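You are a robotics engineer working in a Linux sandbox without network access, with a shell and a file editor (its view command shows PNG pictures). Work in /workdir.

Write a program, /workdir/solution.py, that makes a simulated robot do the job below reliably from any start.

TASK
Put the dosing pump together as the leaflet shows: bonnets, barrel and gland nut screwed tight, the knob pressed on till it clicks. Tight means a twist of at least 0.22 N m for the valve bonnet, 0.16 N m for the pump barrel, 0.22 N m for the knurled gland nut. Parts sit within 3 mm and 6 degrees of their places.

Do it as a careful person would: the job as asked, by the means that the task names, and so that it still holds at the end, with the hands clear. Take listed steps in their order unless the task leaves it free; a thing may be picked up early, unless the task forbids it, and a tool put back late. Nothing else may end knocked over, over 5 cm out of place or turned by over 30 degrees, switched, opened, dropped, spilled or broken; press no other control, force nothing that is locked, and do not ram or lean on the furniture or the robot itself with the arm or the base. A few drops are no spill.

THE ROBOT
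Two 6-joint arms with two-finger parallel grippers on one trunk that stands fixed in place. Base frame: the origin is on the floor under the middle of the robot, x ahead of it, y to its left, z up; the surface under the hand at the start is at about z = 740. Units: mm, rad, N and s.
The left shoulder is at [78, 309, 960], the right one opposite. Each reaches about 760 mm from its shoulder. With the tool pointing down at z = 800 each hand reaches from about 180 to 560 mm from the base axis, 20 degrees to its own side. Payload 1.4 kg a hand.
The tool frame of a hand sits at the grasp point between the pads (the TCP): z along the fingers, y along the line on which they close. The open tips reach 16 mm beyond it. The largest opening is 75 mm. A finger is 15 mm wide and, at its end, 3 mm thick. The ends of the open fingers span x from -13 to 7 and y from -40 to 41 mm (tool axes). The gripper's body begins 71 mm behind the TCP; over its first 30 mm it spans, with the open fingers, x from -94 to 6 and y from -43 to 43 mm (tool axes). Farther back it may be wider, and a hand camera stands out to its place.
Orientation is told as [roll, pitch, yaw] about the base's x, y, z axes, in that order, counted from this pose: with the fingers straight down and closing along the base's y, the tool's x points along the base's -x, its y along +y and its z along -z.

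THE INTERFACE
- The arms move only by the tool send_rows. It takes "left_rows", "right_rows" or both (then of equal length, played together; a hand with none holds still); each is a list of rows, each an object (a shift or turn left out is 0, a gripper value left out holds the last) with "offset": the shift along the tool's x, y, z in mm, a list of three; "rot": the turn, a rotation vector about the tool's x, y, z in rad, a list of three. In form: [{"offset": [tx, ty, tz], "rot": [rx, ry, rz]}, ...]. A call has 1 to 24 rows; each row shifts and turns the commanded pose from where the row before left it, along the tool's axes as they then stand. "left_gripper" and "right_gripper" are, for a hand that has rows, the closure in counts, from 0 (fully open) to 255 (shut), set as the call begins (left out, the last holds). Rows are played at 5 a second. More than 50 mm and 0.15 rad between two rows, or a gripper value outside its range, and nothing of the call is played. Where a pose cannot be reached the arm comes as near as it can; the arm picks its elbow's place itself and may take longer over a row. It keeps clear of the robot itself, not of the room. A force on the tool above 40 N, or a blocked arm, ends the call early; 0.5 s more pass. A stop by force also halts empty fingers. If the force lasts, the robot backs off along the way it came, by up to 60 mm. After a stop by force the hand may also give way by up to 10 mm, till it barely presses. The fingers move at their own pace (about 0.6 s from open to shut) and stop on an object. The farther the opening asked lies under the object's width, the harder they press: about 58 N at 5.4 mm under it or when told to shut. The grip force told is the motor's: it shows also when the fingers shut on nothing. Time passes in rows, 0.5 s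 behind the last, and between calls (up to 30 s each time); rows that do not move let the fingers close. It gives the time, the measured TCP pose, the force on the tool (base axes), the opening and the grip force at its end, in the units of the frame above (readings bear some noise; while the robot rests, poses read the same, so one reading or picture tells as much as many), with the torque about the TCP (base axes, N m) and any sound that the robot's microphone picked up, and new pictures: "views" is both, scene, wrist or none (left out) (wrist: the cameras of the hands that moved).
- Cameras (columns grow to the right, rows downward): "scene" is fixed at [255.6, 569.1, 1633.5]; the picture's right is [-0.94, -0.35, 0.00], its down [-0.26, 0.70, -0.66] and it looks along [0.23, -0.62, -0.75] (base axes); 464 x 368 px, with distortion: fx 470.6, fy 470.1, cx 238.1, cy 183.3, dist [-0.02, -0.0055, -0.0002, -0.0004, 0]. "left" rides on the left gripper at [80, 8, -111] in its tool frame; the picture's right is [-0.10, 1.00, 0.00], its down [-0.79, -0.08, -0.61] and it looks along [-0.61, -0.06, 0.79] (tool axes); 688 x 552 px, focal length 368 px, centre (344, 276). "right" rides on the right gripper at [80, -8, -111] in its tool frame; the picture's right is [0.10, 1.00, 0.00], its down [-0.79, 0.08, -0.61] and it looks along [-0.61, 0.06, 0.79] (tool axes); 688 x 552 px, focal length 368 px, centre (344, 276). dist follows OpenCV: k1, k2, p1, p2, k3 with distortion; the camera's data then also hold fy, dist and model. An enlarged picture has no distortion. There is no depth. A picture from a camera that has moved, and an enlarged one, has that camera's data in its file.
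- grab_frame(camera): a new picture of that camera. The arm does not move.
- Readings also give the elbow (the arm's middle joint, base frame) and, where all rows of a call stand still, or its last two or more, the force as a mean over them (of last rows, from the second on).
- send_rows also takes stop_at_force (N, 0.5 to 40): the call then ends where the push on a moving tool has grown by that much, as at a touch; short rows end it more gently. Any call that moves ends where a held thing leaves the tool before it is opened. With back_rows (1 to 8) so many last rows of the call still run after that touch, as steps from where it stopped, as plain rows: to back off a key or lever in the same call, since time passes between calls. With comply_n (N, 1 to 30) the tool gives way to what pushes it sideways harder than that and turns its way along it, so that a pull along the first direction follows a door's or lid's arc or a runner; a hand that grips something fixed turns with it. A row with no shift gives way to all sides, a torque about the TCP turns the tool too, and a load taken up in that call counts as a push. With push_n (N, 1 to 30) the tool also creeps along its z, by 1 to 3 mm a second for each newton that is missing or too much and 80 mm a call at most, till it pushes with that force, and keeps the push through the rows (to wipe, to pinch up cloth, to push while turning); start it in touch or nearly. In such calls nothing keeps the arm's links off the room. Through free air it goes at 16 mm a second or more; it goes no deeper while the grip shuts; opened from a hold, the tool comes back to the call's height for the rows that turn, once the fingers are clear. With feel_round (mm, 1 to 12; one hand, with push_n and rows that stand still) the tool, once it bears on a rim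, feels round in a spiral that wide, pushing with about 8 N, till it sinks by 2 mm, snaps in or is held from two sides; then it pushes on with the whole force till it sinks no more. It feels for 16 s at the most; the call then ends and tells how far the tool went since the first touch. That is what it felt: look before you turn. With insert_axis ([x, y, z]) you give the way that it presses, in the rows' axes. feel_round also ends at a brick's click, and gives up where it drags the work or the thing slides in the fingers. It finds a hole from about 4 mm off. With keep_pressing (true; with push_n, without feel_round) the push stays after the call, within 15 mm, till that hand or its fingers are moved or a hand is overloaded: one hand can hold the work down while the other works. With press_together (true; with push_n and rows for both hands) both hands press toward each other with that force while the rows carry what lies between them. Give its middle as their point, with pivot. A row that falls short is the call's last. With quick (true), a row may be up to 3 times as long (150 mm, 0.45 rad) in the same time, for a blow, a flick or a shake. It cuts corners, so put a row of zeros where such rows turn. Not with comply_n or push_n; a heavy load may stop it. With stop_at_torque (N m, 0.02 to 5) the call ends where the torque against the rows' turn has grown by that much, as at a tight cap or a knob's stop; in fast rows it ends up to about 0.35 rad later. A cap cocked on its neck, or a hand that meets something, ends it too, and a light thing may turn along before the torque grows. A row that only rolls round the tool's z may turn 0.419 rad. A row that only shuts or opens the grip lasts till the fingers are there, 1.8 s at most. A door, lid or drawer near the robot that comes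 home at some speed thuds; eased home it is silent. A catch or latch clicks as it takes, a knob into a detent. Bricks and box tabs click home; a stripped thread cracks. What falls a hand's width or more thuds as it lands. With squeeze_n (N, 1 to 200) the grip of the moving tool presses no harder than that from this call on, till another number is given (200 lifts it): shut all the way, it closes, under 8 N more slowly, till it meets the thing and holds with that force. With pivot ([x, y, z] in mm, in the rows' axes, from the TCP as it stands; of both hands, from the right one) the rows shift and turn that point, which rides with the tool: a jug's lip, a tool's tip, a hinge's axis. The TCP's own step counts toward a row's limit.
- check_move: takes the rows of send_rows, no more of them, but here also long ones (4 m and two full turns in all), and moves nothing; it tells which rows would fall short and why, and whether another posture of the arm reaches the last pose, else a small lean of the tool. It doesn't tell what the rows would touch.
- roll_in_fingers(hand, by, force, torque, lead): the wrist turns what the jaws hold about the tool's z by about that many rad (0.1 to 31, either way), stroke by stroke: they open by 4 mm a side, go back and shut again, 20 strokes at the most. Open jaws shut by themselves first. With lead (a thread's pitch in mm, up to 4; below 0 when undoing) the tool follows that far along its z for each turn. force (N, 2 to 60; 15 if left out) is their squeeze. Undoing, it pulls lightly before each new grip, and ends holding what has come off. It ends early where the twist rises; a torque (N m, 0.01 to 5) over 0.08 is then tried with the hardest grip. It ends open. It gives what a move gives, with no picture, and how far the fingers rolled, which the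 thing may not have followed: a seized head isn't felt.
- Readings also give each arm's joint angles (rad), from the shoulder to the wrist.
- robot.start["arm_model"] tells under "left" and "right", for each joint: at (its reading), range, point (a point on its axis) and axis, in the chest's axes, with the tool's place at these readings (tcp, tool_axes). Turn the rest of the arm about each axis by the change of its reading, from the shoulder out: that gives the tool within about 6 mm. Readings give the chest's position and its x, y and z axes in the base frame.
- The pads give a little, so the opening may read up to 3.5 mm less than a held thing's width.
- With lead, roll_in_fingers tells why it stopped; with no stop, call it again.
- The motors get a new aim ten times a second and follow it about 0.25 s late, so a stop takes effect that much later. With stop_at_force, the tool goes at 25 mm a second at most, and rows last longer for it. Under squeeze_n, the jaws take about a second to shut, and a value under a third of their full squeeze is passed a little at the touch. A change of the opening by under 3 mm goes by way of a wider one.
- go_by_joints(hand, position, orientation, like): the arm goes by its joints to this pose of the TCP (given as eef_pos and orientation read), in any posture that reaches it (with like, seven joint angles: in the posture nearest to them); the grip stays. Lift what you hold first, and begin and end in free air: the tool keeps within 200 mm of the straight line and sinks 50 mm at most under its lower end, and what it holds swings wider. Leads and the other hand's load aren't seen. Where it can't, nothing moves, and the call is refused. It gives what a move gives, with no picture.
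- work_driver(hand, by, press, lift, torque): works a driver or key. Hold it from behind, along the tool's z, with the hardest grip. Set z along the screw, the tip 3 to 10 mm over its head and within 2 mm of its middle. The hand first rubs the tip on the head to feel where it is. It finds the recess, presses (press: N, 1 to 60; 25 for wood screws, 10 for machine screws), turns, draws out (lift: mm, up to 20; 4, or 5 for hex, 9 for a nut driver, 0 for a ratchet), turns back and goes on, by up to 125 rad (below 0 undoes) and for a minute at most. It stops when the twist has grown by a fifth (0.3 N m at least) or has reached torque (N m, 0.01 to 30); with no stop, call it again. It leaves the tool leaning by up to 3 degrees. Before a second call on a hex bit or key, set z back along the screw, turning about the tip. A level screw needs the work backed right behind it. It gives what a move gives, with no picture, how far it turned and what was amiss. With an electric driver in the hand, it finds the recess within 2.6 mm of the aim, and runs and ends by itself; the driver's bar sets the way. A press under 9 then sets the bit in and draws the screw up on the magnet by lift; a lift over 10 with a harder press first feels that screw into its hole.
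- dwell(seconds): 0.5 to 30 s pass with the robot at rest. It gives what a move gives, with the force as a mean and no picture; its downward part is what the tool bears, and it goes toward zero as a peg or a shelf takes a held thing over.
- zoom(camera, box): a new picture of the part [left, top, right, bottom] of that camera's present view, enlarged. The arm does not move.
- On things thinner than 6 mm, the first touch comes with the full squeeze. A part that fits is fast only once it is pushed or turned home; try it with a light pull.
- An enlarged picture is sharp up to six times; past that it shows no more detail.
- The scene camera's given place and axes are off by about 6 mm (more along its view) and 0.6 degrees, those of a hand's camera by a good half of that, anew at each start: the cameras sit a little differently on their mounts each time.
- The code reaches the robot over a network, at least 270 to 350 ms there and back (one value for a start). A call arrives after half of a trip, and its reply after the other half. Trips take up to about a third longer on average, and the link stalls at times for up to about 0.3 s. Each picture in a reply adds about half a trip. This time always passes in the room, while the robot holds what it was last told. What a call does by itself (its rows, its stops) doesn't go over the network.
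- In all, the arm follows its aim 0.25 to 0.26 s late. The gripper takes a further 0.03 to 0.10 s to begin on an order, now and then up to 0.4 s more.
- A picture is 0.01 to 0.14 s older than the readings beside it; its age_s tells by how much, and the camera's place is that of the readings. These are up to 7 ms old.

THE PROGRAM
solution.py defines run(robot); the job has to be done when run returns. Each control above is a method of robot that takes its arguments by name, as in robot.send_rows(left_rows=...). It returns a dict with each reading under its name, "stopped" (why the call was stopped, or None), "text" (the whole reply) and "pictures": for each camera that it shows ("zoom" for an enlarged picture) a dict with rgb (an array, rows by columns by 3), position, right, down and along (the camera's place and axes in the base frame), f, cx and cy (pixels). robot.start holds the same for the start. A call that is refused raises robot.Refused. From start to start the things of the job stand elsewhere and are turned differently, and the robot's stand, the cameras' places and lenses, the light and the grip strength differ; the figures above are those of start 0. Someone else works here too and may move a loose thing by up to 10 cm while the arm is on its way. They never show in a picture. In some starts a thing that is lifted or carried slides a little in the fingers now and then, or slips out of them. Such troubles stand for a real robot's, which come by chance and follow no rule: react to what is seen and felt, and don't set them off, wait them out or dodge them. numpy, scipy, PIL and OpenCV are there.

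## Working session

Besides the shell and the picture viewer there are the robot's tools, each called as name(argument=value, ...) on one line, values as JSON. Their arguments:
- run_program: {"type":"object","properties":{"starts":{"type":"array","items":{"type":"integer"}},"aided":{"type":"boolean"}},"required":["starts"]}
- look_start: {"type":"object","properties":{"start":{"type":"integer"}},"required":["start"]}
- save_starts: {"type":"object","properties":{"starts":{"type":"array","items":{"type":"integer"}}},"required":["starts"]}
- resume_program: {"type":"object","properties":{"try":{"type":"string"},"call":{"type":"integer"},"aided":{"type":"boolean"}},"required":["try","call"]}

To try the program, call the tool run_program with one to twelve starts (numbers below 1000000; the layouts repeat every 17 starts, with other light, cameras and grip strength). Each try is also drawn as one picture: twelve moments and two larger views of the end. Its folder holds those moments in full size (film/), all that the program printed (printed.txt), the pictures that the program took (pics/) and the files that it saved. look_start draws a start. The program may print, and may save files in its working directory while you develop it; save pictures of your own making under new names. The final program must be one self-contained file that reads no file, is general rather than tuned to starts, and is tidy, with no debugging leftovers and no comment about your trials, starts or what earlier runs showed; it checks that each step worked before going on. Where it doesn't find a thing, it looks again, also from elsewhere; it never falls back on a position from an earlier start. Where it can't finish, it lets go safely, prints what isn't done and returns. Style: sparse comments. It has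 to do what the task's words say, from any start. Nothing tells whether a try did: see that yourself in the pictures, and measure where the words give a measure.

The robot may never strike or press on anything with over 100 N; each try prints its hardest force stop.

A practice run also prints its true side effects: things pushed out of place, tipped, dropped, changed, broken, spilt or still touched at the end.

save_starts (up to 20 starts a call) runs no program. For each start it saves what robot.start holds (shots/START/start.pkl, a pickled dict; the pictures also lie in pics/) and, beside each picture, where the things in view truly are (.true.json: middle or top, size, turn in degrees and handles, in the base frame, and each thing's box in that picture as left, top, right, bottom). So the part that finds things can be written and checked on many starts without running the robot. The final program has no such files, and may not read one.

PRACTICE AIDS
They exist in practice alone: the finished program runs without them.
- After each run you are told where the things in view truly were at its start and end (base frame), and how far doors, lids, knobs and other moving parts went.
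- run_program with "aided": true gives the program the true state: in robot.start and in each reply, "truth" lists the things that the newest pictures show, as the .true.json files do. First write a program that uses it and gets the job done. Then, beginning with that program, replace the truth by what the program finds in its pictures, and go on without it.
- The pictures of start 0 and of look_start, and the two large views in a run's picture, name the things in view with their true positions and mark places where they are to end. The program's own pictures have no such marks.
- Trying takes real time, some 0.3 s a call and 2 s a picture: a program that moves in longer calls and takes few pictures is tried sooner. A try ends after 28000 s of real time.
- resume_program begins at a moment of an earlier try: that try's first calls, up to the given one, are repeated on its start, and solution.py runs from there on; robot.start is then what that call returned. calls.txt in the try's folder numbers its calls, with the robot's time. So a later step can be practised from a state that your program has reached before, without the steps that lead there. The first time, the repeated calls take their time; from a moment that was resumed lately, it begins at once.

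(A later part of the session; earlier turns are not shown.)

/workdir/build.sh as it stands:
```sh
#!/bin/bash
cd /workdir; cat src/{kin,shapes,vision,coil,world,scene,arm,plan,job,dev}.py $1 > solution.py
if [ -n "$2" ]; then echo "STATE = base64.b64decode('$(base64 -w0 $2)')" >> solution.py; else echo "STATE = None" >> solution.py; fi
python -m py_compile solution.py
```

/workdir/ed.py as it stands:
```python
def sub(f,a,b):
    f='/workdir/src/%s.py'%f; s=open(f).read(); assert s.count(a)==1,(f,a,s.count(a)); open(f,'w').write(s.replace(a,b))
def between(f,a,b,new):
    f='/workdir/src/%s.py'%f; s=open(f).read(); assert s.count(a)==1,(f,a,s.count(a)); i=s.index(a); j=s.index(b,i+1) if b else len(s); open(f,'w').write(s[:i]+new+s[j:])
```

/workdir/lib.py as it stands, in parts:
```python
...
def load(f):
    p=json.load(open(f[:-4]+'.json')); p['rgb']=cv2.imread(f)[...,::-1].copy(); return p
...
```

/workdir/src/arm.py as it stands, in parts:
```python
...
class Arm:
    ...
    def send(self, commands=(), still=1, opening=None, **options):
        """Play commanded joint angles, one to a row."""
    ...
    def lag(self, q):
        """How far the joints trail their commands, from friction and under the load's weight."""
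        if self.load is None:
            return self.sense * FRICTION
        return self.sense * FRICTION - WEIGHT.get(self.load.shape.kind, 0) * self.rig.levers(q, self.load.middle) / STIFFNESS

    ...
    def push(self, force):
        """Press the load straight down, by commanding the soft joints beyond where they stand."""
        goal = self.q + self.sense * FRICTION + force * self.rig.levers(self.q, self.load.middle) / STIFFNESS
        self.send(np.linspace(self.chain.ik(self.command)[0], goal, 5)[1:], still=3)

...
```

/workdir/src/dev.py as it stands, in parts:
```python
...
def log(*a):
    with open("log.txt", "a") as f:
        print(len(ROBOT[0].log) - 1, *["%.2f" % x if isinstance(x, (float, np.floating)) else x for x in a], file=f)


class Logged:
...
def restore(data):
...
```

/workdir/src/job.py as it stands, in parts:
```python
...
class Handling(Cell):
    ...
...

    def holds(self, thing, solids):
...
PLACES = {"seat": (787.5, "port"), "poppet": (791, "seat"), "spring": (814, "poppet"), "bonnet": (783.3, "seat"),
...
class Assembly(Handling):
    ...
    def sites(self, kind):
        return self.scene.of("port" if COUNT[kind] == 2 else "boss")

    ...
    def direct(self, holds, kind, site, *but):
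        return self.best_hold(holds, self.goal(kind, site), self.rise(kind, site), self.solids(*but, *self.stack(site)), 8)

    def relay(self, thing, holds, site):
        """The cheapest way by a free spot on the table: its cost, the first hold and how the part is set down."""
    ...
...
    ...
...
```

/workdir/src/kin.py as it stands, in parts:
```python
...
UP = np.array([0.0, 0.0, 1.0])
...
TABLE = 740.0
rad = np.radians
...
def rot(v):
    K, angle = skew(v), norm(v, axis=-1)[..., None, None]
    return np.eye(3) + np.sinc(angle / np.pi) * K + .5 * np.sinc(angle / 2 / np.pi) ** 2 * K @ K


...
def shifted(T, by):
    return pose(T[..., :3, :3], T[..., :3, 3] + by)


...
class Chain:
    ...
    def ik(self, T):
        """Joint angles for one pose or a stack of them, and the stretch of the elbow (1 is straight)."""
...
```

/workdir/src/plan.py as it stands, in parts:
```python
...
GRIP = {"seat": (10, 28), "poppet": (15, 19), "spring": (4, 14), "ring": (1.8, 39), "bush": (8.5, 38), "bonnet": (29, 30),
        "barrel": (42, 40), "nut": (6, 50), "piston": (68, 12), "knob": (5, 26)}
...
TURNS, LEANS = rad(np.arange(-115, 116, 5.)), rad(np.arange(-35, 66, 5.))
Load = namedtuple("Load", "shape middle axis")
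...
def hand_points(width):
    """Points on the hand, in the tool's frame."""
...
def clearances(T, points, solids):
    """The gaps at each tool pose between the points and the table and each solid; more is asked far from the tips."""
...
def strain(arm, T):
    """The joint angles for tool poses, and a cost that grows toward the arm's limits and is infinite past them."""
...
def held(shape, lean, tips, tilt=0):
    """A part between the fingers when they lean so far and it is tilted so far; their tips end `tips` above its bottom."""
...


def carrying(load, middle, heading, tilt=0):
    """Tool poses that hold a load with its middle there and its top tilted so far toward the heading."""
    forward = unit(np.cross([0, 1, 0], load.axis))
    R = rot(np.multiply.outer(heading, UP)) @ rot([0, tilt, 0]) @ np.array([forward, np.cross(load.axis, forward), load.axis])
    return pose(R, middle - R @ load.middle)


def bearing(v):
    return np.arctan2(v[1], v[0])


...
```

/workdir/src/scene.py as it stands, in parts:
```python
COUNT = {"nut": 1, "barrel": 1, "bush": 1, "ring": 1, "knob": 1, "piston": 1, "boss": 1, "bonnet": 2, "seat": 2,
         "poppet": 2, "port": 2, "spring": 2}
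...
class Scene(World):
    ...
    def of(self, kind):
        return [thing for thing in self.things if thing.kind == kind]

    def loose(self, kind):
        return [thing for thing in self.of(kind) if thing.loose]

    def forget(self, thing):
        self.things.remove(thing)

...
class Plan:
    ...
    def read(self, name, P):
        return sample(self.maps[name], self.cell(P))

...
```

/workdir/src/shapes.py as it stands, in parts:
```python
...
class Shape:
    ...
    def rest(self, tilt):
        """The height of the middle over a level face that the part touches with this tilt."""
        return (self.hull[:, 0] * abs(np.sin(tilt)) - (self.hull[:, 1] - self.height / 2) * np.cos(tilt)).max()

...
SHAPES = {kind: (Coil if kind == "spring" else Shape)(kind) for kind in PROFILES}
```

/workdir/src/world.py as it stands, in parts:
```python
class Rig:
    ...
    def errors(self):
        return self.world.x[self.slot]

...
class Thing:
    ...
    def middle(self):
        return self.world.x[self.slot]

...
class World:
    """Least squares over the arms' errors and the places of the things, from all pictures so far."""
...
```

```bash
        for arm in self.arms:
            if arm not in self.parked:
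                if arm.load is None:
                    arm.send(still=3, opening=min(75, round(arm.width) + 12))
                for _ in range(8):
                    if clearances(arm.pose, outline(arm, round(arm.width)), self.solids()).min() > 14:
                        break
                    T = arm.rig.tool(raised(arm, arm.q, arm.pose[2, 3] + 20, 0), arm.sense)
                    arm.follow(arm.line(T), 7, 5, still=0)


Hold = namedtuple("Hold", "cost arm load heading tilt")
SPOTS = np.array([[x, y, TABLE] for x in range(220, 460, 15) for y in range(-420, 421, 15)])


def headroom(shape, tilt=0):
    """How far the fingers rise to be well above a part that they were round."""
    return (shape.height - GRIP[shape.kind][0] if abs(np.sin(tilt)) < .5 else shape.radius) + 22


class Handling(Cell):
    """Taking parts and setting them down."""

    def __init__(self, robot):
        super().__init__(robot)
        self.used = []

    def round_about(self, thing):
        """The solids other than a part itself and what it sits on."""
        return self.solids(*[t for t in self.scene.things if t is thing or not t.loose and norm(level(t.middle - thing.middle)) < 10])

    def holds(self, thing, solids):
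        """All ways in which an arm can take a part; those that were tried in vain cost more."""
        shape, (tips, width) = thing.shape, GRIP[thing.kind]
        axes = [thing.axis] + [-thing.axis] * (thing.kind in ("spring", "ring"))
        ways = [(bearing(axis * side), side * np.arccos(axis[2])) for axis in axes for side in (1, -1)]
        if abs(thing.axis[2]) > .97:
            ways = [(None, np.pi * (thing.axis[2] < 0))]
        for arm, (heading, tilt) in product(self.arms, ways):
            outward = bearing(thing.middle[:2] - arm.chain.base)
            turns = TURNS if heading is None else np.array([(heading - outward + np.pi) % (2 * np.pi) - np.pi])
            for lean in LEANS if tilt else LEANS[LEANS > -.2]:
                load = held(shape, lean, tips, tilt)
                cost, best = best_heading(arm, load, thing.middle, headroom(shape, tilt), [width + 14], solids, tilt, turns)
                cost += sum(arm is old.arm and shape is old.load.shape and load.axis @ old.load.axis > .99 for old in self.used[:-1])
                if np.isfinite(cost):
                    yield Hold(cost + .3 * (arm in self.parked) + .5 * abs(lean - rad(15)), arm, load, best, tilt)

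    def best_hold(self, holds, middle, rise, solids, care=1, tilt=0, turns=TURNS):
        """The hold that also suits setting the part down at a place, with the cost of both."""
        best = np.inf, None
        for hold in sorted(holds, key=lambda hold: hold.cost):
            lean = (slant(hold.load) - tilt + np.pi) % (2 * np.pi) - np.pi
            cost = hold.cost + care * ramp(abs(lean), rad(30), rad(60)) ** 2
            if cost < best[0] and -.8 < lean < 1.4:
                width = GRIP[hold.load.shape.kind][1] + 9
                cost += best_heading(hold.arm, hold.load, middle, rise, [width], solids, tilt, turns)[0]
                best = cheapest([best, (cost, hold)])
        return best

    def free_spots(self, shape, solids):
        """Places on the mat with room round them, those in front of the pump first."""
        room = np.min([solid.distance(SPOTS + 5 * UP) for solid in solids], 0) - shape.radius
        value = np.minimum(room, 55) - .1 * norm(SPOTS - [310, self.scene.pump[1, 3] / 2, TABLE], axis=1)
        fit = (room > 22) & self.scene.in_workspace(SPOTS, -20)
        return SPOTS[peaks(SPOTS, np.where(fit, value, -np.inf), 70, 6, -np.inf)]

    def settings(self, holds, solids, upright):
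        """Ways to set a part down on the table: the cost, the hold, the place of its middle, its tilt and headings."""
        shape = holds[0].load.shape
        ways = [(4 * (shape.kind == "poppet"), 0, TURNS)]
        if not upright:
            ways += [(2, TIPPING[shape.kind], TURNS)] * (shape.kind in TIPPING)
            ways += [(0, side * LYING.get(shape.kind, np.pi / 2), TURNS[[k]]) for k in (23, 17, 29, 10, 36, 2, 44) for side in (1, -1)]
        for spot, (extra, tilt, turns) in product(self.free_spots(shape, solids), ways):
            middle = spot + shape.rest(tilt) * UP
            cost, hold = self.best_hold(holds, middle, HOVER, solids, 1, tilt, turns)
            if np.isfinite(cost):
                yield cost + extra, hold, middle, tilt, turns

    def take(self, thing, hold):
        _, arm, load, heading, tilt = hold
        width = GRIP[thing.kind][1]
        self.used.append(hold)
        log("take", thing.kind, thing.middle, hold.cost, arm.hand, np.degrees([slant(load), heading, tilt]))
        above = shifted(carrying(load, thing.middle, heading, tilt), headroom(thing.shape, tilt) * UP)
        look = self.hover(arm, above, thing, opening=width + 14, squeeze_n=200)
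        if thing not in self.scene.things:
            raise Trouble(f"the {thing.kind} was moved")
        if not look.shows(thing) and self.scene.in_plain_view(look, thing):
            self.scene.forget(thing)
            raise Lost(thing.kind, thing.middle, "isn't where it was")
        if abs(thing.axis[2]) < .97:
            heading = bearing(thing.axis * np.sign(thing.axis[:2] @ [np.cos(heading), np.sin(heading)]))
        T = carrying(load, thing.middle, heading, tilt)
        if headroom(thing.shape, tilt) > 45:
            arm.carry_on([shifted(T, 14 * UP)], 4, still=2)
        for _ in range(2):
            arm.carry_on([T], 3, still=3)
            log("  down", arm.pose[:3, 3] - T[:3, 3])
            if not 2.5 < norm(arm.pose[:3, 3] - T[:3, 3]) < 8:
                break
        if norm(arm.pose[:3, 3] - T[:3, 3]) > 4.5:
            raise Trouble(f"the fingers don't get round the {thing.kind}")
        arm.send(still=5, opening=0)
        log("  shut", arm.width, arm.reply[arm.hand + "_finger_force"])
        T, under = arm.pose, [t for t in self.solids(thing) if t not in self.round_about(thing)]
        self.scene.forget(thing)
        if abs(arm.width - width + 1) > 4:
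            raise Lost(thing.kind, thing.middle, "didn't come between the fingers")
        axis = thing.axis @ T[:3, :3]
        arm.load = Load(thing.shape, apply(inv(T), thing.middle) * [1, 0, 1], unit(axis * [1, 0, 1]) * np.sign(axis @ load.axis))
        rise = max([25] + [t.top + HOVER - thing.bottom[2] for t in under])
        arm.follow(arm.line(shifted(T, rise * UP)), 8, 4)

    def lower(self, arm, goal, rise, solids, within, tilt=0, turns=TURNS):
        """Bring the load down; `goal` gives the place of its middle for each height left. Returns how far off it ends."""
        shape, middle, axis = arm.load
        cost, heading = best_heading(arm, arm.load, goal(0), rise, [round(arm.width) + 9], solids, tilt, turns)
        if np.isinf(cost):
            raise Misheld(f"the {shape.kind} is held so that it can't get to its place")

        def at(height):
            T = carrying(arm.load, goal(height), heading, tilt)
            return arm.tipped(T, arm.tilt * max(0, 1 + (height - rise) / min(rise, RUN_UP)))

        def aside():
            return norm(level(apply(arm.pose, arm.foot) - apply(at(rise), arm.foot)))

        self.hover(arm, carrying(arm.load, goal(rise), heading, tilt))
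        log("  hover", apply(arm.pose, arm.foot) - apply(at(rise), arm.foot), np.degrees([heading, slant(arm.load)]))
        if norm(arm.load.axis - axis) > .12 or norm(arm.load.middle - middle) > 7:
            raise Trouble(f"the {shape.kind} has slid in the fingers")
        trims = []
        for attempt in range(5):
            trims.append(arm.trim)
            if attempt or aside() > 2.5 * within:
                sense = arm.sense
                arm.follow(arm.line(at(rise + 12)), 8, 4, still=0)
                arm.sense = sense
            arm.carry_on([at(rise - 4), at(rise - 10)], 1.7, np.mean(trims[-3:], 0), still=3)
            log("  gate", apply(arm.pose, arm.foot) - apply(at(rise - 10), arm.foot), np.degrees(arm.trim - np.mean(trims, 0)))
            if aside() < within * (1 + attempt / 5):
                break
        else:
            raise Misheld(f"the {shape.kind} doesn't come over its place")
        heights = [height for height in (rise - RUN_UP, 14) if 0 < height <= rise - RUN_UP]
        arm.carry_on([at(height) for height in heights + [-1.5]], 1.7 + rise / 60, still=3)
        log("  reading", apply(arm.pose, arm.load.middle) - goal(0))
        return apply(arm.pose, arm.load.middle) - goal(0)

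    def let_go(self, arm, tilt=0):
        """Relax the joints, open the fingers, rise and take a picture."""
        shape, arm.load = arm.load.shape, None
        arm.send([arm.q], still=1)
        arm.send(still=3, opening=GRIP[shape.kind][1] + 9)
        arm.follow(arm.line(shifted(arm.pose, headroom(shape, tilt) * UP)), 8, 4, still=4, views="wrist")

    def set_down(self, arm, middle, tilt, turns):
        shape = arm.load.shape
        middle = middle + level(self.lower(arm, lambda height: middle + height * UP, HOVER, self.solids(), 4, tilt, turns))
        if abs(tilt) < .6:
            thing = self.scene.thing(shape, np.r_[middle[:2], TABLE + shape.height / 2], UP, TABLE, 1.5 + 8 * tilt)
        else:
            thing = self.scene.thing(shape, middle, arm.pose[:3, :3] @ arm.load.axis, None, 2)
        self.scene.things.append(thing)
        self.let_go(arm, tilt)
        look = self.inspect(arm, thing)
        log("  set down", shape.kind, look.shows(thing), thing.middle - middle, truth(arm, shape.kind, middle))

    def put_away(self, arm):
        """Set the load down wherever that is easiest."""
        for upright in (True, False):
            way = cheapest(self.settings([Hold(0, arm, arm.load, 0, 0)], self.solids(), upright))
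            if np.isfinite(way[0]):
                return self.set_down(arm, *way[2:])
        raise Trouble(f"there is no place to set the {arm.load.shape.kind} down")


# Height of each part's bottom in the finished pump, and the part whose axis it is centred on.
PLACES = {"seat": (787.5, "port"), "poppet": (791, "seat"), "spring": (814, "poppet"), "bonnet": (783.3, "seat"),
          "ring": (794, "boss"), "barrel": (783.3, "ring"), "piston": (801.5, "barrel"), "bush": (856.3, "barrel"),
          "nut": (850.3, "barrel"), "knob": (896, "piston")}
# How far a part still goes down as it is screwed or pressed.
TRAVEL = {"bonnet": 8, "barrel": 8, "nut": 8, "knob": 5}
# Screwed parts: where the fingertips end, the width there, the twist asked for.
THREADS = {"bonnet": (7, 42, .22), "barrel": (42, 40, .16), "nut": (6, 50, .22)}
PITCH, ROD = 4, 898.5


class Assembly(Handling):
    """The leaflet's steps; a step is a kind of part and the port or boss that it belongs on."""

    def __init__(self, robot):
        super().__init__(robot)
        self.fitted, self.done, self.reachable, self.missing, self.unsure = {}, set(), [], [], False

    def sites(self, kind):
        return self.scene.of("port" if COUNT[kind] == 2 else "boss")

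    def to_do(self):
        return [(kind, site) for kind in PLACES for site in self.sites(kind) if (kind, site) not in self.done]

    def stack(self, site):
        return [site] + [thing for (_, under), thing in self.fitted.items() if under is site]

    def goal(self, kind, site, height=0):
        """Where a part's middle is, so far above its rest; the bush starts on the rod, which may lean."""
        bottom, under = PLACES[kind]
        base = self.fitted.get((under, site), site).middle
        if kind == "bush":
            base = base + ramp(height, 14, 44) * (self.fitted.get(("piston", site), site).middle - base)
        return np.r_[base[:2], bottom + TRAVEL.get(kind, 0) + SHAPES[kind].height / 2 + height]

    def rise(self, kind, site):
        return max(thing.top for thing in self.stack(site)) + HOVER + SHAPES[kind].height / 2 - self.goal(kind, site)[2]

    def direct(self, holds, kind, site, *but):
        return self.best_hold(holds, self.goal(kind, site), self.rise(kind, site), self.solids(*but, *self.stack(site)), 8)

    def relay(self, thing, holds, site):
        """The cheapest way by a free spot on the table: its cost, the first hold and how the part is set down."""
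        solids, best = self.solids(thing), (np.inf,)
        for cost, hold, middle, tilt, turns in self.settings(holds, solids, thing.axis is UP) if holds else []:
            if cost + 1 < best[0]:
                turned = rot((bearing(middle[:2] - hold.arm.chain.base) + turns[0]) * UP)
                axis = UP if abs(tilt) < .6 else turned @ [np.sin(tilt), 0, np.cos(tilt)]
                there = Thing(World(), thing.shape, middle, axis, None, 1)
                rest = min(self.direct(self.holds(there, solids), thing.kind, site, thing)[0], 40 - 5 * axis[0])
                best = cheapest([best, (cost + rest, hold, middle, tilt, turns)])
                if best[0] < cheapest(holds).cost + (1.5 if thing.axis is UP else 9):
                    break
        return best

    def shift(self, thing, way):
        _, hold, *setting = way
        self.take(thing, hold)
        self.set_down(hold.arm, *setting)

    def fetch(self, kind, site):
        """Take a part in a way that suits its place, moving it to a better spot first if need be."""
        others = [port for port in self.sites(kind) if port is not site and (kind, port) not in self.fitted]
        for _ in range(5):
            if not self.scene.loose(kind) and not self.search(kind):
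                raise Trouble(f"a {kind} can't be found")
            thing = min(self.scene.loose(kind), key=lambda t: norm(t.middle - site.middle) - sum(norm(t.middle - p.middle) for p in others))
            holds = list(self.holds(thing, self.round_about(thing)))
            cost, hold = self.direct(holds, kind, site, thing)
            way = self.relay(thing, holds, site) if cost > 3 else (np.inf,)
            log("fetch", kind, cost, way[0], len(holds))
            if np.isfinite(cost) and cost < way[0] + 2:
                return self.take(thing, hold)
            if np.isinf(way[0]):
                self.scene.forget(thing)
                raise Lost(kind, thing.middle, "can't be reached")
            self.shift(thing, way)
        raise Trouble(f"the {kind} can't be held as it has to go in")

    def clear_the_way(self):
        """Move the parts that the growing pump would shield while they can still be reached."""
        coming, gone = [], []
        for kind in PLACES:
            for thing in self.scene.loose(kind) if coming else []:
                if thing not in self.reachable and thing in self.scene.things:
                    self.reachable.append(thing)
                    later = self.solids(thing, *gone) + coming
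                    if not any(hold.cost < 4 for hold in self.holds(thing, later)):
                        holds = list(self.holds(thing, self.solids(thing)))
                        log("shielded", kind, cheapest(holds)[0], cheapest(self.holds(thing, later))[0])
                        if cheapest(holds)[0] < cheapest(self.holds(thing, later))[0] - 2:
                            way = self.relay(thing, holds, self.sites(kind)[0])
                            if np.isfinite(way[0]):
                                self.shift(thing, way)
            gone += self.scene.loose(kind)
            coming += [Thing(World(), SHAPES[kind], self.goal(kind, site), UP, None, 1)
                       for site in self.sites(kind) if (kind, site) not in self.fitted]

    def expect(self, kind, site, down=0):
        """Take a part to be on the pump, so far below its rest; of the piston only the top of its rod shows."""
        if (kind, site) in self.fitted:
            self.scene.forget(self.fitted[kind, site])
        middle = self.goal(kind, site) - down * UP
        if kind == "piston":
            spread = 2 if ("bush", site) in self.fitted else 5
            thing = self.scene.thing(SHAPES["rod"], np.r_[middle[:2], ROD], UP, ROD - SHAPES["rod"].height / 2, spread)
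        else:
            thing = self.scene.thing(SHAPES[kind], middle, UP, None, 2)
        thing.loose, self.fitted[kind, site] = False, thing
        self.scene.things.append(thing)
        return thing

    def sits(self, kind, site, down=0, arm=None):
        """Whether a part is in its place, by the arm's last picture or from other sides; None if it isn't seen at all."""
        thing, seen = self.expect(kind, site, down), None
        place = thing.middle.copy()
        for arm, T in chain([(arm, None)] * (arm is not None), self.viewpoints(place, rad(30), (0, .7, -.7))):
            if T is not None:
                self.look_from(arm, T)
            look = self.inspect(arm, thing)
            log("  sits?", kind, look.shows(thing), thing.middle - place, look.shows(thing) and np.degrees(look.tilt(thing)), truth(arm, kind, place))
            if look.shows(thing):
                seen = bool(kind == "piston" or norm(thing.middle - place) < 3 and look.tilt(thing) < rad(9))
                if seen:
                    break
        return seen

    def check(self, kind, site, arm=None):
        """Make sure that a part rests in its place; if it doesn't, it counts as loose again."""
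        seen = self.sits(kind, site, 0, arm)
        if not seen:
            thing = self.fitted.pop((kind, site))
            self.done.discard((kind, site))
            if seen is None:
                self.scene.forget(thing)
                raise Lost(kind, thing.middle, "isn't on the pump")
            thing.loose = True
            raise Trouble(f"the {kind} doesn't sit right")

    def insert(self, kind, site):
        arm, solids = self.carrier, self.solids(*self.stack(site))
        arm.clicked = False
        left = self.lower(arm, lambda height: self.goal(kind, site, height), self.rise(kind, site), solids, 1.4)
        if kind == "knob":
            return self.press(arm, site)
        if 2.5 < left[2] < 7:
            arm.push(2.5)
            log("  pushed", apply(arm.pose, arm.load.middle) - self.goal(kind, site), arm.reply[arm.hand + "_ft_force"])
            arm.push(0)
        if 2 < left[2] < 12:
            look = arm.look()
            self.observe(arm, look, True)
            left = apply(look.camera @ inv(arm.rig.mount), arm.load.middle) - self.goal(kind, site)
        log("  seen", left, arm.reply[arm.hand + "_ft_force"], truth(arm, kind, site.middle))
        if left[2] > {"ring": 3.5, "piston": 12}.get(kind, 4.5) or norm(left[:2]) > 6:
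            raise Trouble(f"the {kind} doesn't go in")
        self.expect(kind, site)
        self.let_go(arm)
        self.check(kind, site, arm)

    def press(self, arm, site):
        """Press the knob on, harder and harder till it clicks."""
        for force in (4, 8, 12, 16, 20, 24):
            left = apply(arm.pose, arm.load.middle) - self.goal("knob", site)
            log("  press", force, left, arm.reply[arm.hand + "_ft_force"], arm.clicked, truth(arm, "knob"))
            if arm.clicked or norm(left[:2]) > 6 or left[2] < -14:
                break
            arm.push(force)
        arm.push(0)
        if not arm.clicked and apply(arm.pose, arm.load.middle)[2] > self.goal("knob", site)[2] - 1:
            raise Trouble("the knob doesn't go on")
        thing = self.expect("knob", site, TRAVEL["knob"])
        self.let_go(arm)
        if not self.sits("knob", site, TRAVEL["knob"], arm) and not arm.clicked:
            self.scene.forget(self.fitted.pop(("knob", site)))
            raise Lost("knob", thing.middle, "didn't click")

    def screw(self, kind, site):
        thing, (tips, width, twist) = self.fitted[kind, site], THREADS[kind]
        solids, rise, options = self.solids(*self.stack(site)), self.rise(kind, site) - tips + 7, []
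        for arm, lean in product(self.arms, LEANS[LEANS >= 0]):
            load = held(thing.shape, lean, tips)
            first, last, entry = widest_stroke(arm, load, self.goal(kind, site) - 4 * UP, rise, width + 12, solids)
            options.append((last - first + .5 * lean + .3 * (arm in self.parked), arm, load, first, last, entry))
        _, arm, load, first, last, entry = cheapest(options)
        log("screw", kind, arm.hand, np.degrees([slant(load), first, last, entry]))
        if first - last < .3:
            raise Trouble(f"there is no room to turn the {kind}")
        self.hover(arm, carrying(load, thing.middle + rise * UP, entry), thing, opening=width + 12, squeeze_n=30)
        start, heading, tight = (thing.middle + np.r_[site.middle[:2], thing.middle[2]]) / 2, entry, False
        arm.carry_on([carrying(load, start, heading)], 4)
        middle, turned = start, 0
        while not tight and turned < 5.5 * np.pi:
            arm.follow(arm.rig.joints(carrying(load, middle, np.linspace(heading, first, 60)))[0], 35, 4, still=2)
            arm.send(still=6, opening=0)
            log("  shut", arm.width, arm.reply[arm.hand + "_finger_force"], apply(arm.pose, load.middle) - middle)
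            angle, tight = self.stroke(arm, middle, first - last, twist)
            heading, turned = first - angle, turned + angle
            middle = np.r_[start[:2], max(start[2] - turned * PITCH / 2 / np.pi, self.goal(kind, site)[2] - TRAVEL[kind])]
            self.expect(kind, site, self.goal(kind, site)[2] - middle[2])
            arm.send(still=3, opening=width + 12)
        arm.follow(arm.rig.joints(carrying(load, middle, np.linspace(heading, entry, 60)))[0], 35, 4, still=0)
        arm.follow(arm.line(carrying(load, middle + rise * UP, entry)), 8, 4, still=4, views="wrist")
        arm.command = None
        log("  screwed", np.degrees(turned), tight)
        home = self.sits(kind, site, TRAVEL[kind], arm) or turned > 3.7 * np.pi
        if not (tight and home):
            raise Trouble(f"the {kind} doesn't come tight in its place")

    def stroke(self, arm, middle, angle, twist):
        """Swing the shut hand clockwise round a part; gives how far it came and whether the part is tight."""
        start, aim = arm.pose, 0

        def swing(angles, **options):
            R = rot(np.multiply.outer(-angles, UP))
            sink = np.multiply.outer(1.5 + angles * PITCH / 2 / np.pi, UP)
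            T = pose(R @ start[:3, :3], middle + R @ (start[:3, 3] - middle) - sink)
            with suppress(Stopped):
                arm.send(arm.lead(arm.rig.joints(T)[0]), **options)
            came = angles[-1] - rotvec(arm.pose[:3, :3] @ T[-1, :3, :3].T)[2]
            log("   turn", np.degrees([angles[-1], came]), arm.pose[:3, 3] - T[-1, :3, 3], arm.reply[arm.hand + "_ft_force"], arm.reply[arm.hand + "_wrist_torque"])
            return came, arm.reply[arm.hand + "_wrist_torque"][2]

        while aim < angle - .01:
            angles = np.minimum(aim + rad(4) * np.arange(1, 23), angle)
            came, torque = swing(np.unique(angles), still=0, stop_at_torque=twist + .08)
            aim = angles[-1]
            if arm.reply["stopped"] or torque > twist:
                for aim in came + rad(np.arange(1.5, 7.6)):
                    came, torque = swing(np.array([aim]), still=2)
                    if torque > twist + .17:
                        return came, True
        return came, False

    def audit(self):
        """After a mishap at the pump, look whether the parts that lie open on it are still in their places."""
        for (kind, site), thing in list(self.fitted.items()):
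            if thing is self.stack(site)[-1] and kind not in TRAVEL:
                self.check(kind, site)
        self.unsure = False

    def advance(self, kind, site, regrip):
        """Do a step, from whatever state an earlier try of it has left."""
        if self.carrier and (regrip or self.missing or self.carrier.load.shape.kind != kind):
            self.put_away(self.carrier)
        while self.missing:
            self.search(*self.missing.pop())
        if self.unsure:
            self.audit()
        if (kind, site) not in self.fitted:
            if ("piston", site) in self.fitted:
                self.sits("piston", site)
            if not self.carrier:
                self.clear_the_way()
                self.fetch(kind, site)
            self.unsure = True
            self.insert(kind, site)
        if kind in THREADS:
            self.screw(kind, site)
        self.unsure = False
        self.done.add((kind, site))

    def assemble(self):
        self.survey()
        self.missing = [(kind, None) for kind in PLACES for _ in range(COUNT[kind] - len(self.scene.of(kind)))]
        log([(t.kind, t.middle.round().tolist()) for t in self.scene.things])
        checkpoint(self)
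        self.work()

    def work(self):
        failures, trouble = Counter(), None
        while self.to_do():
            step = self.to_do()[0]
            try:
                if trouble:
                    self.back_off()
                self.advance(*step, isinstance(trouble, Misheld) or failures[step] % 3 == 0)
                trouble, self.used = None, []
                checkpoint(self)
            except (Trouble, self.arms[0].robot.Refused) as mishap:
                log("TROUBLE", mishap)
                checkpoint(self)
                trouble = mishap
                failures[step] += 1
                if isinstance(trouble, Lost):
                    self.missing.append((trouble.kind, trouble.place))
                if failures[step] > 9:
                    raise

    def withdraw(self):
        """Set down what is held, and take the hands clear."""
        for action in (self.back_off, lambda: self.carrier and self.put_away(self.carrier), self.back_off,
                       *[partial(self.park, arm) for arm in self.arms]):
            with suppress(Trouble, self.arms[0].robot.Refused):
                action()
E
cat > e3.py <<'E'
from ed import *
sub('kin','''from collections import namedtuple
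from contextlib import suppress
from functools import lru_cache
''','''from collections import Counter, namedtuple
from contextlib import suppress
from functools import lru_cache, partial
from itertools import chain, islice, product
''')
sub('arm','''class Lost(Trouble):''','''class Misheld(Trouble):
    """The load has to be set down and taken anew."""


class Lost(Trouble):''')
sub('world','''    def distance(self, P):
        d = P - self.bottom''','''    @property
    def top(self):
        return self.middle[2] + self.shape.height / 2

    def distance(self, P):
        d = P - self.bottom''')
sub('world','''        return any(thing is seen for seen, _ in self.sights)
''','''        return any(thing is seen for seen, _ in self.sights)

    def tilt(self, thing):
        return np.arccos(min(1, abs(self.camera[2, :3] @ dict(self.sights)[thing].axis)))
''')
sub('plan','''PINCH, RUN_UP = np.array([0, 0, 9.0]), 20
''','''# The tilt from which a part still falls back on its bottom, and the tilt with which it lies on its side.
TIPPING = {"seat": .25, "spring": .3, "ring": .5, "bush": .4, "bonnet": .3, "barrel": .28, "nut": .4, "piston": .14, "knob": .35}
LYING = {"bonnet": 1.8, "barrel": 1.66, "piston": 1.69}
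PINCH, RUN_UP, HOVER = np.array([0, 0, 9.0]), 20, 15
''')
sub('plan','''def clearances(T''','''def outline(arm, opening):
    """Points on the hand and on its load."""
    return np.vstack([hand_points(opening)] + ([] if arm.load is None else [part_points(*arm.load)]))


def screened(C, place, solids):
    """Whether another part is in the line of sight from each of these cameras to a place."""
    line = place + np.linspace(.05, .8, 30)[:, None] * (C[..., None, :3, 3] - place)
    near = [solid for solid in solids if isinstance(solid, Thing) and 10 < norm(level(solid.middle - place)) < 200]
    return np.any([solid.distance(line).min(-1) < 2 for solid in near], 0)


def clearances(T''')
between('plan','''    sight = middle + np.linspace(.1, .8, 20)''','''    return cost.min()''','''    cost += 1.2 * screened(shifted(T @ arm.rig.mount, rise * UP), middle, solids)
''')
sub('plan','''    ends, points = np.array([arm.q, arm.rig.joints(goal)[0]]), np.vstack([hand_points(round(arm.width)), hand_points(opening)])
    if arm.load is not None:
        points = np.vstack([points, part_points(*arm.load)])
''','''    ends, points = np.array([arm.q, arm.rig.joints(goal)[0]]), np.vstack([hand_points(round(arm.width)), outline(arm, opening)])
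''')
sub('plan','''def carrying(''','''def slant(load):
    """The lean of the fingers at which the load is upright."""
    return np.arctan2(-load.axis[0], -load.axis[2])


def carrying(''')
sub('dev','''    seen = _plain(self, arm, look, *a, **kw)
    DUMPS.append(dict(i=len(ROBOT[0].log) - 1,''','''    i = len(ROBOT[0].log) - 1
    _plain(self, arm, look, *a, **kw)
    seen = [t for t, _ in look.sights]
    DUMPS.append(dict(i=i,''')
sub('dev','''    return seen
''','')
E
python e3.py; cat > ex13.py <<'E'
def run(robot):
    robot = Logged(robot); t0 = time.time()
    try:
        c = restore(STATE) if STATE else Assembly(robot)
        try:
            c.work() if STATE else c.assemble()
        except Trouble as trouble:
            log("GIVE UP", trouble)
        c.withdraw()
        print("left:", [k for k, _ in c.to_do()])
    except Exception:
        log(traceback.format_exc())
        print(traceback.format_exc()[-100:])
    finally:
        log("CPU", time.process_time(), time.time() - t0, __import__("resource").getrusage(0).ru_maxrss // 1000)
        robot.save()
E
./build.sh ex13.py && python - <<'E'
import os; os.environ['MODS']='kin shapes vision coil world scene arm plan job'
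exec(open('lib.py').read())
print(attitude(0,.5)[2], slant(held(SHAPES['seat'],.5,10)), slant(held(SHAPES['seat'],-.5,10,np.pi/2)))
for k in PLACES: print(k, sorted({round(np.degrees(np.arccos(a[2]))) for a in SHAPES[k].fallen()}), len(SHAPES[k].fallen()))
E
cat t8.py
```

```text
[-0.48  0.   -0.88] 0.5 1.0707963267948966
seat [44, 90, 180] 37
poppet [66, 89, 134] 54
spring [90] 18
bonnet [91, 103, 113] 96
ring [89] 18
barrel [90, 95, 180] 75
piston [90, 97] 86
bush [59, 90, 180] 37
nut [89, 180] 23
knob [90, 180] 19
import os; os.environ['MODS']='kin shapes vision coil world scene arm plan job dev'
from lib import *
import lib
def log(*a): print(*a)
lib.log=log
class R: start={'pictures':{}}; Refused=Exception
lib.Logged(R)
lib.__dict__['__name__']='lib'
old=lib.restore(open('runs/014_start5/state_82.pkl','rb').read()); c=Assembly.__new__(Assembly); c.__dict__=old.__dict__; sc=c.scene
for t in sc.things: t.loose = t.kind not in ("port", "boss") and t.floor is not None
boss=sc.of('boss')[0]
for kind in ["ring", "bonnet", "barrel", "piston", "bush", "nut", "knob"]:
    site=sc.of('port')[1] if kind=='bonnet' else boss
    th=sc.loose(kind)[0]; t=time.time()
    H=list(c.holds(th,c.solids(th))); d=c.direct(H,kind,site,th) if kind not in('bush','nut','knob','piston') else (0,); t1=time.time(); r=c.relay(th,H,site)
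    print(kind,len(H),d[0],r[0],r[2:],t1-t,time.time()-t1)
```

```bash
cd /workdir && cat > e4.py <<'E'
from ed import *
sub('arm','''self.send(np.linspace(self.chain.ik(self.command)[0], goal, 5)[1:], still=3)''','''self.send(np.linspace(self.q + self.lag(self.q) + self.trim, goal, 5)[1:], still=3)''')
sub('job','''            arm.push(force)
        arm.push(0)
''','''            with suppress(Stopped):
                arm.push(force)
        arm.push(0)
''')
sub('job','''        if (kind, site) not in self.fitted:
            if ("piston", site) in self.fitted:''','''        if (kind, site) not in self.fitted and not self.carrier and len(self.scene.of(kind)) < COUNT[kind]:
            with suppress(Trouble):
                self.check(kind, site)
        if (kind, site) not in self.fitted:
            if ("piston", site) in self.fitted:''')
E
python e4.py; cat lay.py | head -30; python - <<'E'
import pickle
L=pickle.load(open('/workdir/runs/020_start11/log.pkl','rb'))
for t in L[5][2]['truth']: print({k:v for k,v in t.items() if k!='box'})
E
ls runs | tr '\n' ' '
```

```text
from fitlib import *
def truth(n):
    T={}
    for f in glob.glob(f'shots/{n}/pics/*.true.json'):
        for t in json.load(open(f))['things']:
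            T[(t['name'],tuple(t['centre']))]=t
    return list(T.values())
if __name__=='__main__':
    im=np.full((1500,900,3),255,np.uint8)
    P=lambda p:(int(p[0]),int(850-p[1]))
    for s in (300,-300):
        for r in (300,480,600,680): cv2.circle(im,P((60,s)),r,(200,200,200),1)
    names=set()
    for n in range(17):
        T=truth(n);far=[]
        for t in T:
            names.add(t['name']);c=t['centre']
            if t['size'][0]>110: 
                continue
            r=min(np.hypot(c[0]-60,c[1]-s) for s in(300,-300))
            cv2.putText(im,str(n),P(c),0,.45,(200,0,0) if r>640 else (0,0,200),1)
            if r>620: far.append((t['name'].split()[-1],int(r),int(c[0]),int(c[1])))
        print(n,len(T),far,[(t['name'],t['centre'],t['yaw']) for t in T if t['size'][0]>110])
    print(names)
    cv2.imwrite('v/a.png',im[::1,::1,::-1])
{'name': 'valve seat', 'centre': [376.0, 535.0, 748.0], 'size': [28.0, 28.0, 17.0], 'yaw': 172.0, 'tilt': 0, 'foot_top_z': [740.0, 757.0]}
{'name': 'poppet', 'centre': [258.0, 100.0, 755.0], 'size': [19.0, 19.0, 30.0], 'yaw': -163.0, 'tilt': 0, 'foot_top_z': [740.0, 770.0]}
{'name': 'valve spring', 'centre': [342.0, 308.0, 748.0], 'size': [14.0, 13.0, 16.0], 'yaw': 12.0, 'tilt': 0, 'foot_top_z': [740.0, 756.0]}
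{'name': 'valve seat', 'centre': [526.0, 261.0, 748.0], 'size': [28.0, 28.0, 17.0], 'yaw': -59.0, 'tilt': 0, 'foot_top_z': [740.0, 757.0]}
{'name': 'poppet', 'centre': [247.0, 215.0, 755.0], 'size': [19.0, 19.0, 30.0], 'yaw': -125.0, 'tilt': 0, 'foot_top_z': [740.0, 770.0]}
{'name': 'valve spring', 'centre': [560.0, 467.0, 748.0], 'size': [14.0, 13.0, 16.0], 'yaw': -163.0, 'tilt': 0, 'foot_top_z': [740.0, 756.0]}
{'name': 'seal ring', 'centre': [496.0, -217.0, 744.0], 'size': [39.0, 39.0, 8.0], 'yaw': 3.0, 'tilt': 0, 'foot_top_z': [740.0, 748.0]}
{'name': 'piston', 'centre': [537.0, 41.0, 792.0], 'size': [32.0, 32.0, 105.0], 'yaw': 22.0, 'tilt': 0, 'foot_top_z': [740.0, 845.0]}
{'name': 'guide bush', 'centre': [593.0, 219.0, 748.0], 'size': [38.0, 38.0, 15.0], 'yaw': -9.0, 'tilt': 0, 'foot_top_z': [740.0, 755.0]}
{'name': 'valve bonnet', 'centre': [612.0, 513.0, 775.0], 'size': [42.0, 42.0, 70.0], 'yaw': -171.0, 'tilt': 0, 'foot_top_z': [740.0, 809.0]}
{'name': 'valve bonnet', 'centre': [578.0, 366.0, 775.0], 'size': [42.0, 42.0, 70.0], 'yaw': -49.0, 'tilt': 0, 'foot_top_z': [740.0, 809.0]}
{'name': 'pump barrel', 'centre': [317.0, 119.0, 780.0], 'size': [51.0, 51.0, 80.0], 'yaw': 78.0, 'tilt': 0, 'foot_top_z': [740.0, 820.0]}
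{'name': 'knurled gland nut', 'centre': [475.0, -78.0, 752.0], 'size': [51.0, 51.0, 25.0], 'yaw': 140.0, 'tilt': 0, 'foot_top_z': [740.0, 765.0]}
{'name': 'rod knob', 'centre': [522.0, 150.0, 751.0], 'size': [26.0, 26.0, 22.0], 'yaw': -149.0, 'tilt': 0, 'foot_top_z': [740.0, 762.0]}
002_start9 003_start9 004_start26 004_start43 004_start9 005_start9 006_start26 006_start43 006_start60 006_start9 007_start0 007_start1 007_start2 007_start3 007_start4 007_start5 007_start6 007_start7 007_start8 008_start10 008_start11 008_start12 008_start13 008_start14 008_start15 008_start16 008_start9 009_start1 010_start1 010_start16 010_start3 010_start7 010_start8 010_start9 011_start5 012_start10 012_start5 013_start10 013_start5 014_start5 015_start5 016_start5 017_start5 018_start0 018_start11 018_start12 018_start2 018_start4 018_start7 019_start0 019_start11 019_start12 019_start2 019_start4 019_start7 020_start0 020_start11 020_start12 020_start2 020_start4 020_start7 
```

```bash
cd /workdir && export OMP_NUM_THREADS=1; python lay.py | cut -c1-150 | head -17; cat > t11.py <<'E'
import os; os.environ['MODS']='kin shapes vision coil world scene arm plan job dev'
from lib import *
import lib
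def log(*a): print(*a)
lib.log=log
class R: start={'pictures':{}}; Refused=Exception
lib.Logged(R)
lib.__dict__['__name__']='lib'
def cell(run):
    f=sorted(glob.glob(f'runs/{run}/state_*.pkl'),key=lambda s:int(s.split('_')[-1][:-4]))[0]
    c=lib.restore(open(f,'rb').read())
    c.__dict__.update(fitted={},done=set(),used=[],sweeps=1,missing=[],unsure=False); c.scene.mat=None
    for a in c.arms: a.clicked=False
    return c
def chainplan(c,kind,p,tilt,head):
    sc=c.scene; old=sc.loose(kind)[0]; sc.forget(old); sh=SHAPES[kind]; site=c.sites(kind)[0]
    axis=UP if tilt==0 else np.array([np.sin(tilt)*np.cos(head),np.sin(tilt)*np.sin(head),np.cos(tilt)]); mid=np.r_[p,TABLE+sh.rest(tilt)]
    c.fitted={}; out=[]; t0=time.time()
    for k in PLACES:
        if k==kind: break
        for s in c.sites(k): c.expect(k,s)
    for _ in range(4):
        th=Thing(World(),sh,mid,axis,None,1); H=list(c.holds(th,c.round_about(th))); cost,hold=c.direct(H,kind,site,th)
        way=c.relay(th,H,site) if cost>3 else (np.inf,)
        if np.isfinite(cost) and cost<way[0]+2: out.append('direct %.1f slant %d'%(cost,np.degrees(slant(hold.load)))); break
        if np.isinf(way[0]): out.append('FAIL %d'%len(H)); break
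        _,hold,mid,tilt,turns=way; out.append('relay %.1f slant %d tilt %d'%(way[0],np.degrees(slant(hold.load)),np.degrees(tilt)))
        axis=UP if abs(tilt)<.6 else rot((bearing(mid[:2]-hold.arm.chain.base)+turns[0])*UP)@[np.sin(tilt),0,np.cos(tilt)]
        if axis is UP: mid=np.r_[mid[:2],TABLE+sh.height/2]
    for t in c.fitted.values(): sc.forget(t)
    sc.things.append(old)
    return out,round(time.time()-t0,1)
if __name__!='x':
    c=cell('020_start12'); print([(t.kind,t.middle[:2].round().tolist()) for t in c.scene.things])
    for kind,p,tilt,head in eval(sys.argv[1]):
        print(kind,p,tilt,head,*chainplan(c,kind,p,rad(tilt),rad(head)),flush=True)
E
python t11.py "[('bush',(790,160),0,0),('bush',(760,160),0,0),('nut',(750,160),0,0),('poppet',(740,160),0,0),('spring',(400,400),90,10),('spring',(400,400),90,100),('poppet',(400,400),90,0),('poppet',(400,400),90,100),('poppet',(400,400),90,190)]"
```

```text
0 13 [] []
1 14 [('poppet', 624, 660, 126)] []
2 14 [('piston', 621, 664, -152), ('bonnet', 681, 680, 16)] []
3 15 [('piston', 699, 712, -46), ('bush', 676, 681, 31)] [('leaflet', [701.0, 251.0, 873.0], -49.0)]
4 14 [('poppet', 624, 620, 576), ('piston', 678, 679, -21)] []
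5 14 [('piston', 630, 658, -99)] []
6 15 [('piston', 696, 740, -149)] [('leaflet', [691.0, 249.0, 873.0], -43.0)]
7 14 [('knob', 623, 614, -14)] []
8 14 [] []
9 14 [('poppet', 632, 676, 157), ('bonnet', 636, 633, -22)] []
10 14 [] []
11 14 [] []
12 14 [('bush', 639, 632, -15), ('bonnet', 699, 743, 151)] []
13 13 [('poppet', 632, 628, 21), ('poppet', 695, 752, 365)] []
14 14 [('piston', 668, 728, 278), ('nut', 706, 718, 43)] []
15 14 [('seat', 671, 690, 67), ('poppet', 668, 659, -3), ('bush', 742, 752, -570)] []
16 14 [('piston', 630, 690, -287), ('bonnet', 628, 687, 339)] []
[('boss', [481.0, 4.0]), ('port', [482.0, -74.0]), ('port', [480.0, 82.0]), ('knob', [541.0, -154.0]), ('piston', [605.0, -146.0]), ('seat', [568.0, -83.0]), ('ring', [291.0, -153.0]), ('seat', [302.0, 113.0]), ('poppet', [401.0, 148.0]), ('nut', [453.0, -222.0]), ('bush', [628.0, -9.0]), ('poppet', [539.0, 70.0]), ('bonnet', [327.0, 334.0]), ('bonnet', [736.0, 158.0]), ('barrel', [560.0, -236.0]), ('spring', [418.0, 111.0]), ('spring', [354.0, 139.0])]
bush (790, 160) 0 0 ['FAIL 0'] 0.6
bush (760, 160) 0 0 ['FAIL 0'] 0.7
nut (750, 160) 0 0 ['FAIL 0'] 0.8
poppet (740, 160) 0 0 ['FAIL 0'] 0.7
spring (400, 400) 90 10 ['direct 7.9 slant -45'] 8.8
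spring (400, 400) 90 100 ['relay 5.3 slant 55 tilt 17', 'direct 0.9 slant 14'] 14.6Traceback (most recent call last):
  File "/workdir/t11.py", line 36, in <module>
    print(kind,p,tilt,head,*chainplan(c,kind,p,rad(tilt),rad(head)),flush=True)
                            ~~~~~~~~~^^^^^^^^^^^^^^^^^^^^^^^^^^^^^^
  File "/workdir/t11.py", line 24, in chainplan
    way=c.relay(th,H,site) if cost>3 else (np.inf,)
        ~~~~~~~^^^^^^^^^^^
  File "src/job.py", line 431, in relay
    for cost, hold, middle, tilt, turns in self.settings(holds, solids, thing.axis is UP) if holds else []:
                                           ^^^^^^^^^^^^^^^^^^^^^^^^^^^^^^^^^^^^^^^^^^^^^^^^^^^^^^^^^^^^^^^
  File "src/job.py", line 280, in settings
    ways += [(2, TIPPING[shape.kind], TURNS)] * (shape.kind in TIPPING)
                 ~~~~~~~^^^^^^^^^^^^
KeyError: 'poppet'
```

```bash
cd /workdir && export OMP_NUM_THREADS=1; python - <<'E'
from ed import *
sub('job','''            ways += [(2, TIPPING[shape.kind], TURNS)] * (shape.kind in TIPPING)
''','''            ways += [(2, TIPPING[shape.kind], TURNS)] if shape.kind in TIPPING else []
''')
E
cat > t12.py <<'E'
import sys; sys.argv=['','[]']
exec(open('t11.py').read())
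a=c.arms[0]; ch=a.chain; print(ch.length, ch.shoulder, ch.wrist, ch.base, np.degrees(ch.range), np.degrees(a.rig.errors[:6]), a.rig.errors[18:21])
for kind in ('bush','poppet','nut','piston','seat'):
    sh=SHAPES[kind]; out=[]
    for lean in range(35,70,5):
        ld=held(sh,rad(lean),GRIP[kind][0]); R=np.arange(600,800,2.)
        T=np.array([carrying(ld,np.r_[ch.base+[r,0],TABLE+sh.height/2],0.) for r in R])
        ok=np.isfinite(strain(a,T)[1]); ok2=np.isfinite(strain(a,shifted(T,50*UP))[1])
        out.append((lean,int(R[ok].max(initial=0)),int(R[ok2].max(initial=0)),round(float(clearances(T[0],hand_points(50),[])[0]),1)))
    print(kind,out)
E
python t12.py | tail -12; python - <<'E'
import json,glob
for f in glob.glob('/workdir/shots/15/pics/*.true.json'):
    print(f,[(t['name'],t['centre'],t['tilt']) for t in json.load(open(f))['things'] if 'bush' in t['name']])
E
```

```text
[('boss', [481.0, 4.0]), ('port', [482.0, -74.0]), ('port', [480.0, 82.0]), ('knob', [541.0, -154.0]), ('piston', [605.0, -146.0]), ('seat', [568.0, -83.0]), ('ring', [291.0, -153.0]), ('seat', [302.0, 113.0]), ('poppet', [401.0, 148.0]), ('nut', [453.0, -222.0]), ('bush', [628.0, -9.0]), ('poppet', [539.0, 70.0]), ('bonnet', [327.0, 334.0]), ('bonnet', [736.0, 158.0]), ('barrel', [560.0, -236.0]), ('spring', [418.0, 111.0]), ('spring', [354.0, 139.0])]
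[263.97 252.31  74.07] [ 19.97 960.  ] [ -44.1     0.04 -166.24] [  60.2 -300. ] [[-148.  173.]
 [ -88.  118.]
 [   2.  175.]
 [ -88.   88.]
 [   2.  178.]
 [-118.  118.]] [ 0.79  0.3   0.05 -1.4  -0.02 -2.05] [-4.15 -1.12  3.75]
bush [(35, 634, 630, 8.4), (40, 654, 650, 8.3), (45, 674, 670, 8.3), (50, 690, 690, 8.3), (55, 706, 706, -3.7), (60, 720, 722, -17.2), (65, 732, 736, -30.5)]
poppet [(35, 634, 630, 14.9), (40, 654, 650, 14.8), (45, 674, 670, 14.8), (50, 690, 690, 14.8), (55, 706, 706, 2.8), (60, 720, 722, -10.7), (65, 732, 736, -24.0)]
nut [(35, 634, 630, 5.9), (40, 654, 652, 5.8), (45, 674, 672, 5.8), (50, 690, 690, 5.8), (55, 706, 706, -6.2), (60, 720, 722, -19.7), (65, 732, 736, -33.0)]
piston [(35, 628, 618, 67.9), (40, 650, 640, 67.8), (45, 670, 662, 67.8), (50, 688, 682, 67.8), (55, 706, 700, 55.8), (60, 722, 718, 42.3), (65, 736, 734, 29.0)]
seat [(35, 634, 630, 9.9), (40, 654, 650, 9.8), (45, 674, 670, 9.8), (50, 690, 690, 9.8), (55, 706, 706, -2.2), (60, 720, 722, -15.7), (65, 732, 736, -29.0)]
/workdir/shots/15/pics/000_scene.true.json [('guide bush', [752.0, -570.0, 748.0], 0)]
/workdir/shots/15/pics/000_right.true.json [('guide bush', [752.0, -570.0, 748.0], 0)]
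/workdir/shots/15/pics/000_left.true.json [('guide bush', [752.0, -570.0, 748.0], 0)]
```

```bash
cd /workdir && export OMP_NUM_THREADS=1; python - <<'E'
from ed import *
sub('plan','''"nut": (6, 50), "piston": (68, 12), "knob": (5, 26)}''','''"nut": (14, 50), "piston": (68, 12), "knob": (7, 26)}''')
sub('plan','''rad(np.arange(-35, 66, 5.))''','''rad(np.r_[-40, -37, -34, -30:50:5, 49:58:2, 60, 65])''')
E
python t11.py "[('nut',(718,-557),0,0),('nut',(710,-552),0,0),('poppet',(752,-365),0,0),('spring',(400,400),90,10),('poppet',(400,400),90,0),('poppet',(400,400),90,100),('poppet',(400,400),90,190),('piston',(400,450),97,0),('piston',(400,450),97,180),('bonnet',(420,450),103,120),('barrel',(420,450),95,30),('knob',(400,400),90,70),('seat',(400,400),44,200),('seat',(400,400),180,0),('nut',(400,400),180,0),('bush',(400,400),180,0)]" | tail -n +2
```

```text
nut (718, -557) 0 0 ['relay 7.1 slant 55 tilt 0', 'direct 0.2 slant 29'] 16.0
nut (710, -552) 0 0 ['relay 4.5 slant 53 tilt 0', 'direct 0.2 slant 29'] 15.6
poppet (752, -365) 0 0 ['direct 8.0 slant 53'] 8.0
spring (400, 400) 90 10 ['direct 7.9 slant -45'] 9.2
poppet (400, 400) 90 0 ['relay 7.0 slant 90 tilt 90', 'direct 5.3 slant -45'] 11.2
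poppet (400, 400) 90 100 ['direct 6.2 slant 50'] 7.3
poppet (400, 400) 90 190 ['relay 6.0 slant -90 tilt -90', 'direct 4.4 slant -40'] 14.7
piston (400, 450) 97 0 ['relay 5.9 slant 81 tilt 8', 'direct 0.4 slant 35'] 14.7
piston (400, 450) 97 180 ['relay 9.2 slant -97 tilt -96', 'relay 3.8 slant 66 tilt 0', 'direct 0.4 slant 35'] 17.9
bonnet (420, 450) 103 120 ['relay 3.8 slant 62 tilt 17', 'direct 0.3 slant 20'] 15.9
barrel (420, 450) 95 30 ['relay 5.6 slant 80 tilt 16', 'direct 0.1 slant 25'] 13.6
knob (400, 400) 90 70 ['direct 7.1 slant 53'] 9.5
seat (400, 400) 44 200 ['direct 1.9 slant -34'] 1.5
seat (400, 400) 180 0 ['relay 7.3 slant 140 tilt 90', 'direct 4.0 slant -40'] 13.0
nut (400, 400) 180 0 ['relay 6.2 slant 143 tilt 90', 'direct 3.2 slant -39'] 15.8
bush (400, 400) 180 0 ['relay 6.6 slant 140 tilt 90', 'direct 3.5 slant -40'] 18.4
```

```bash
cd /workdir && ./build.sh ex13.py
```

```text
(no output)
```

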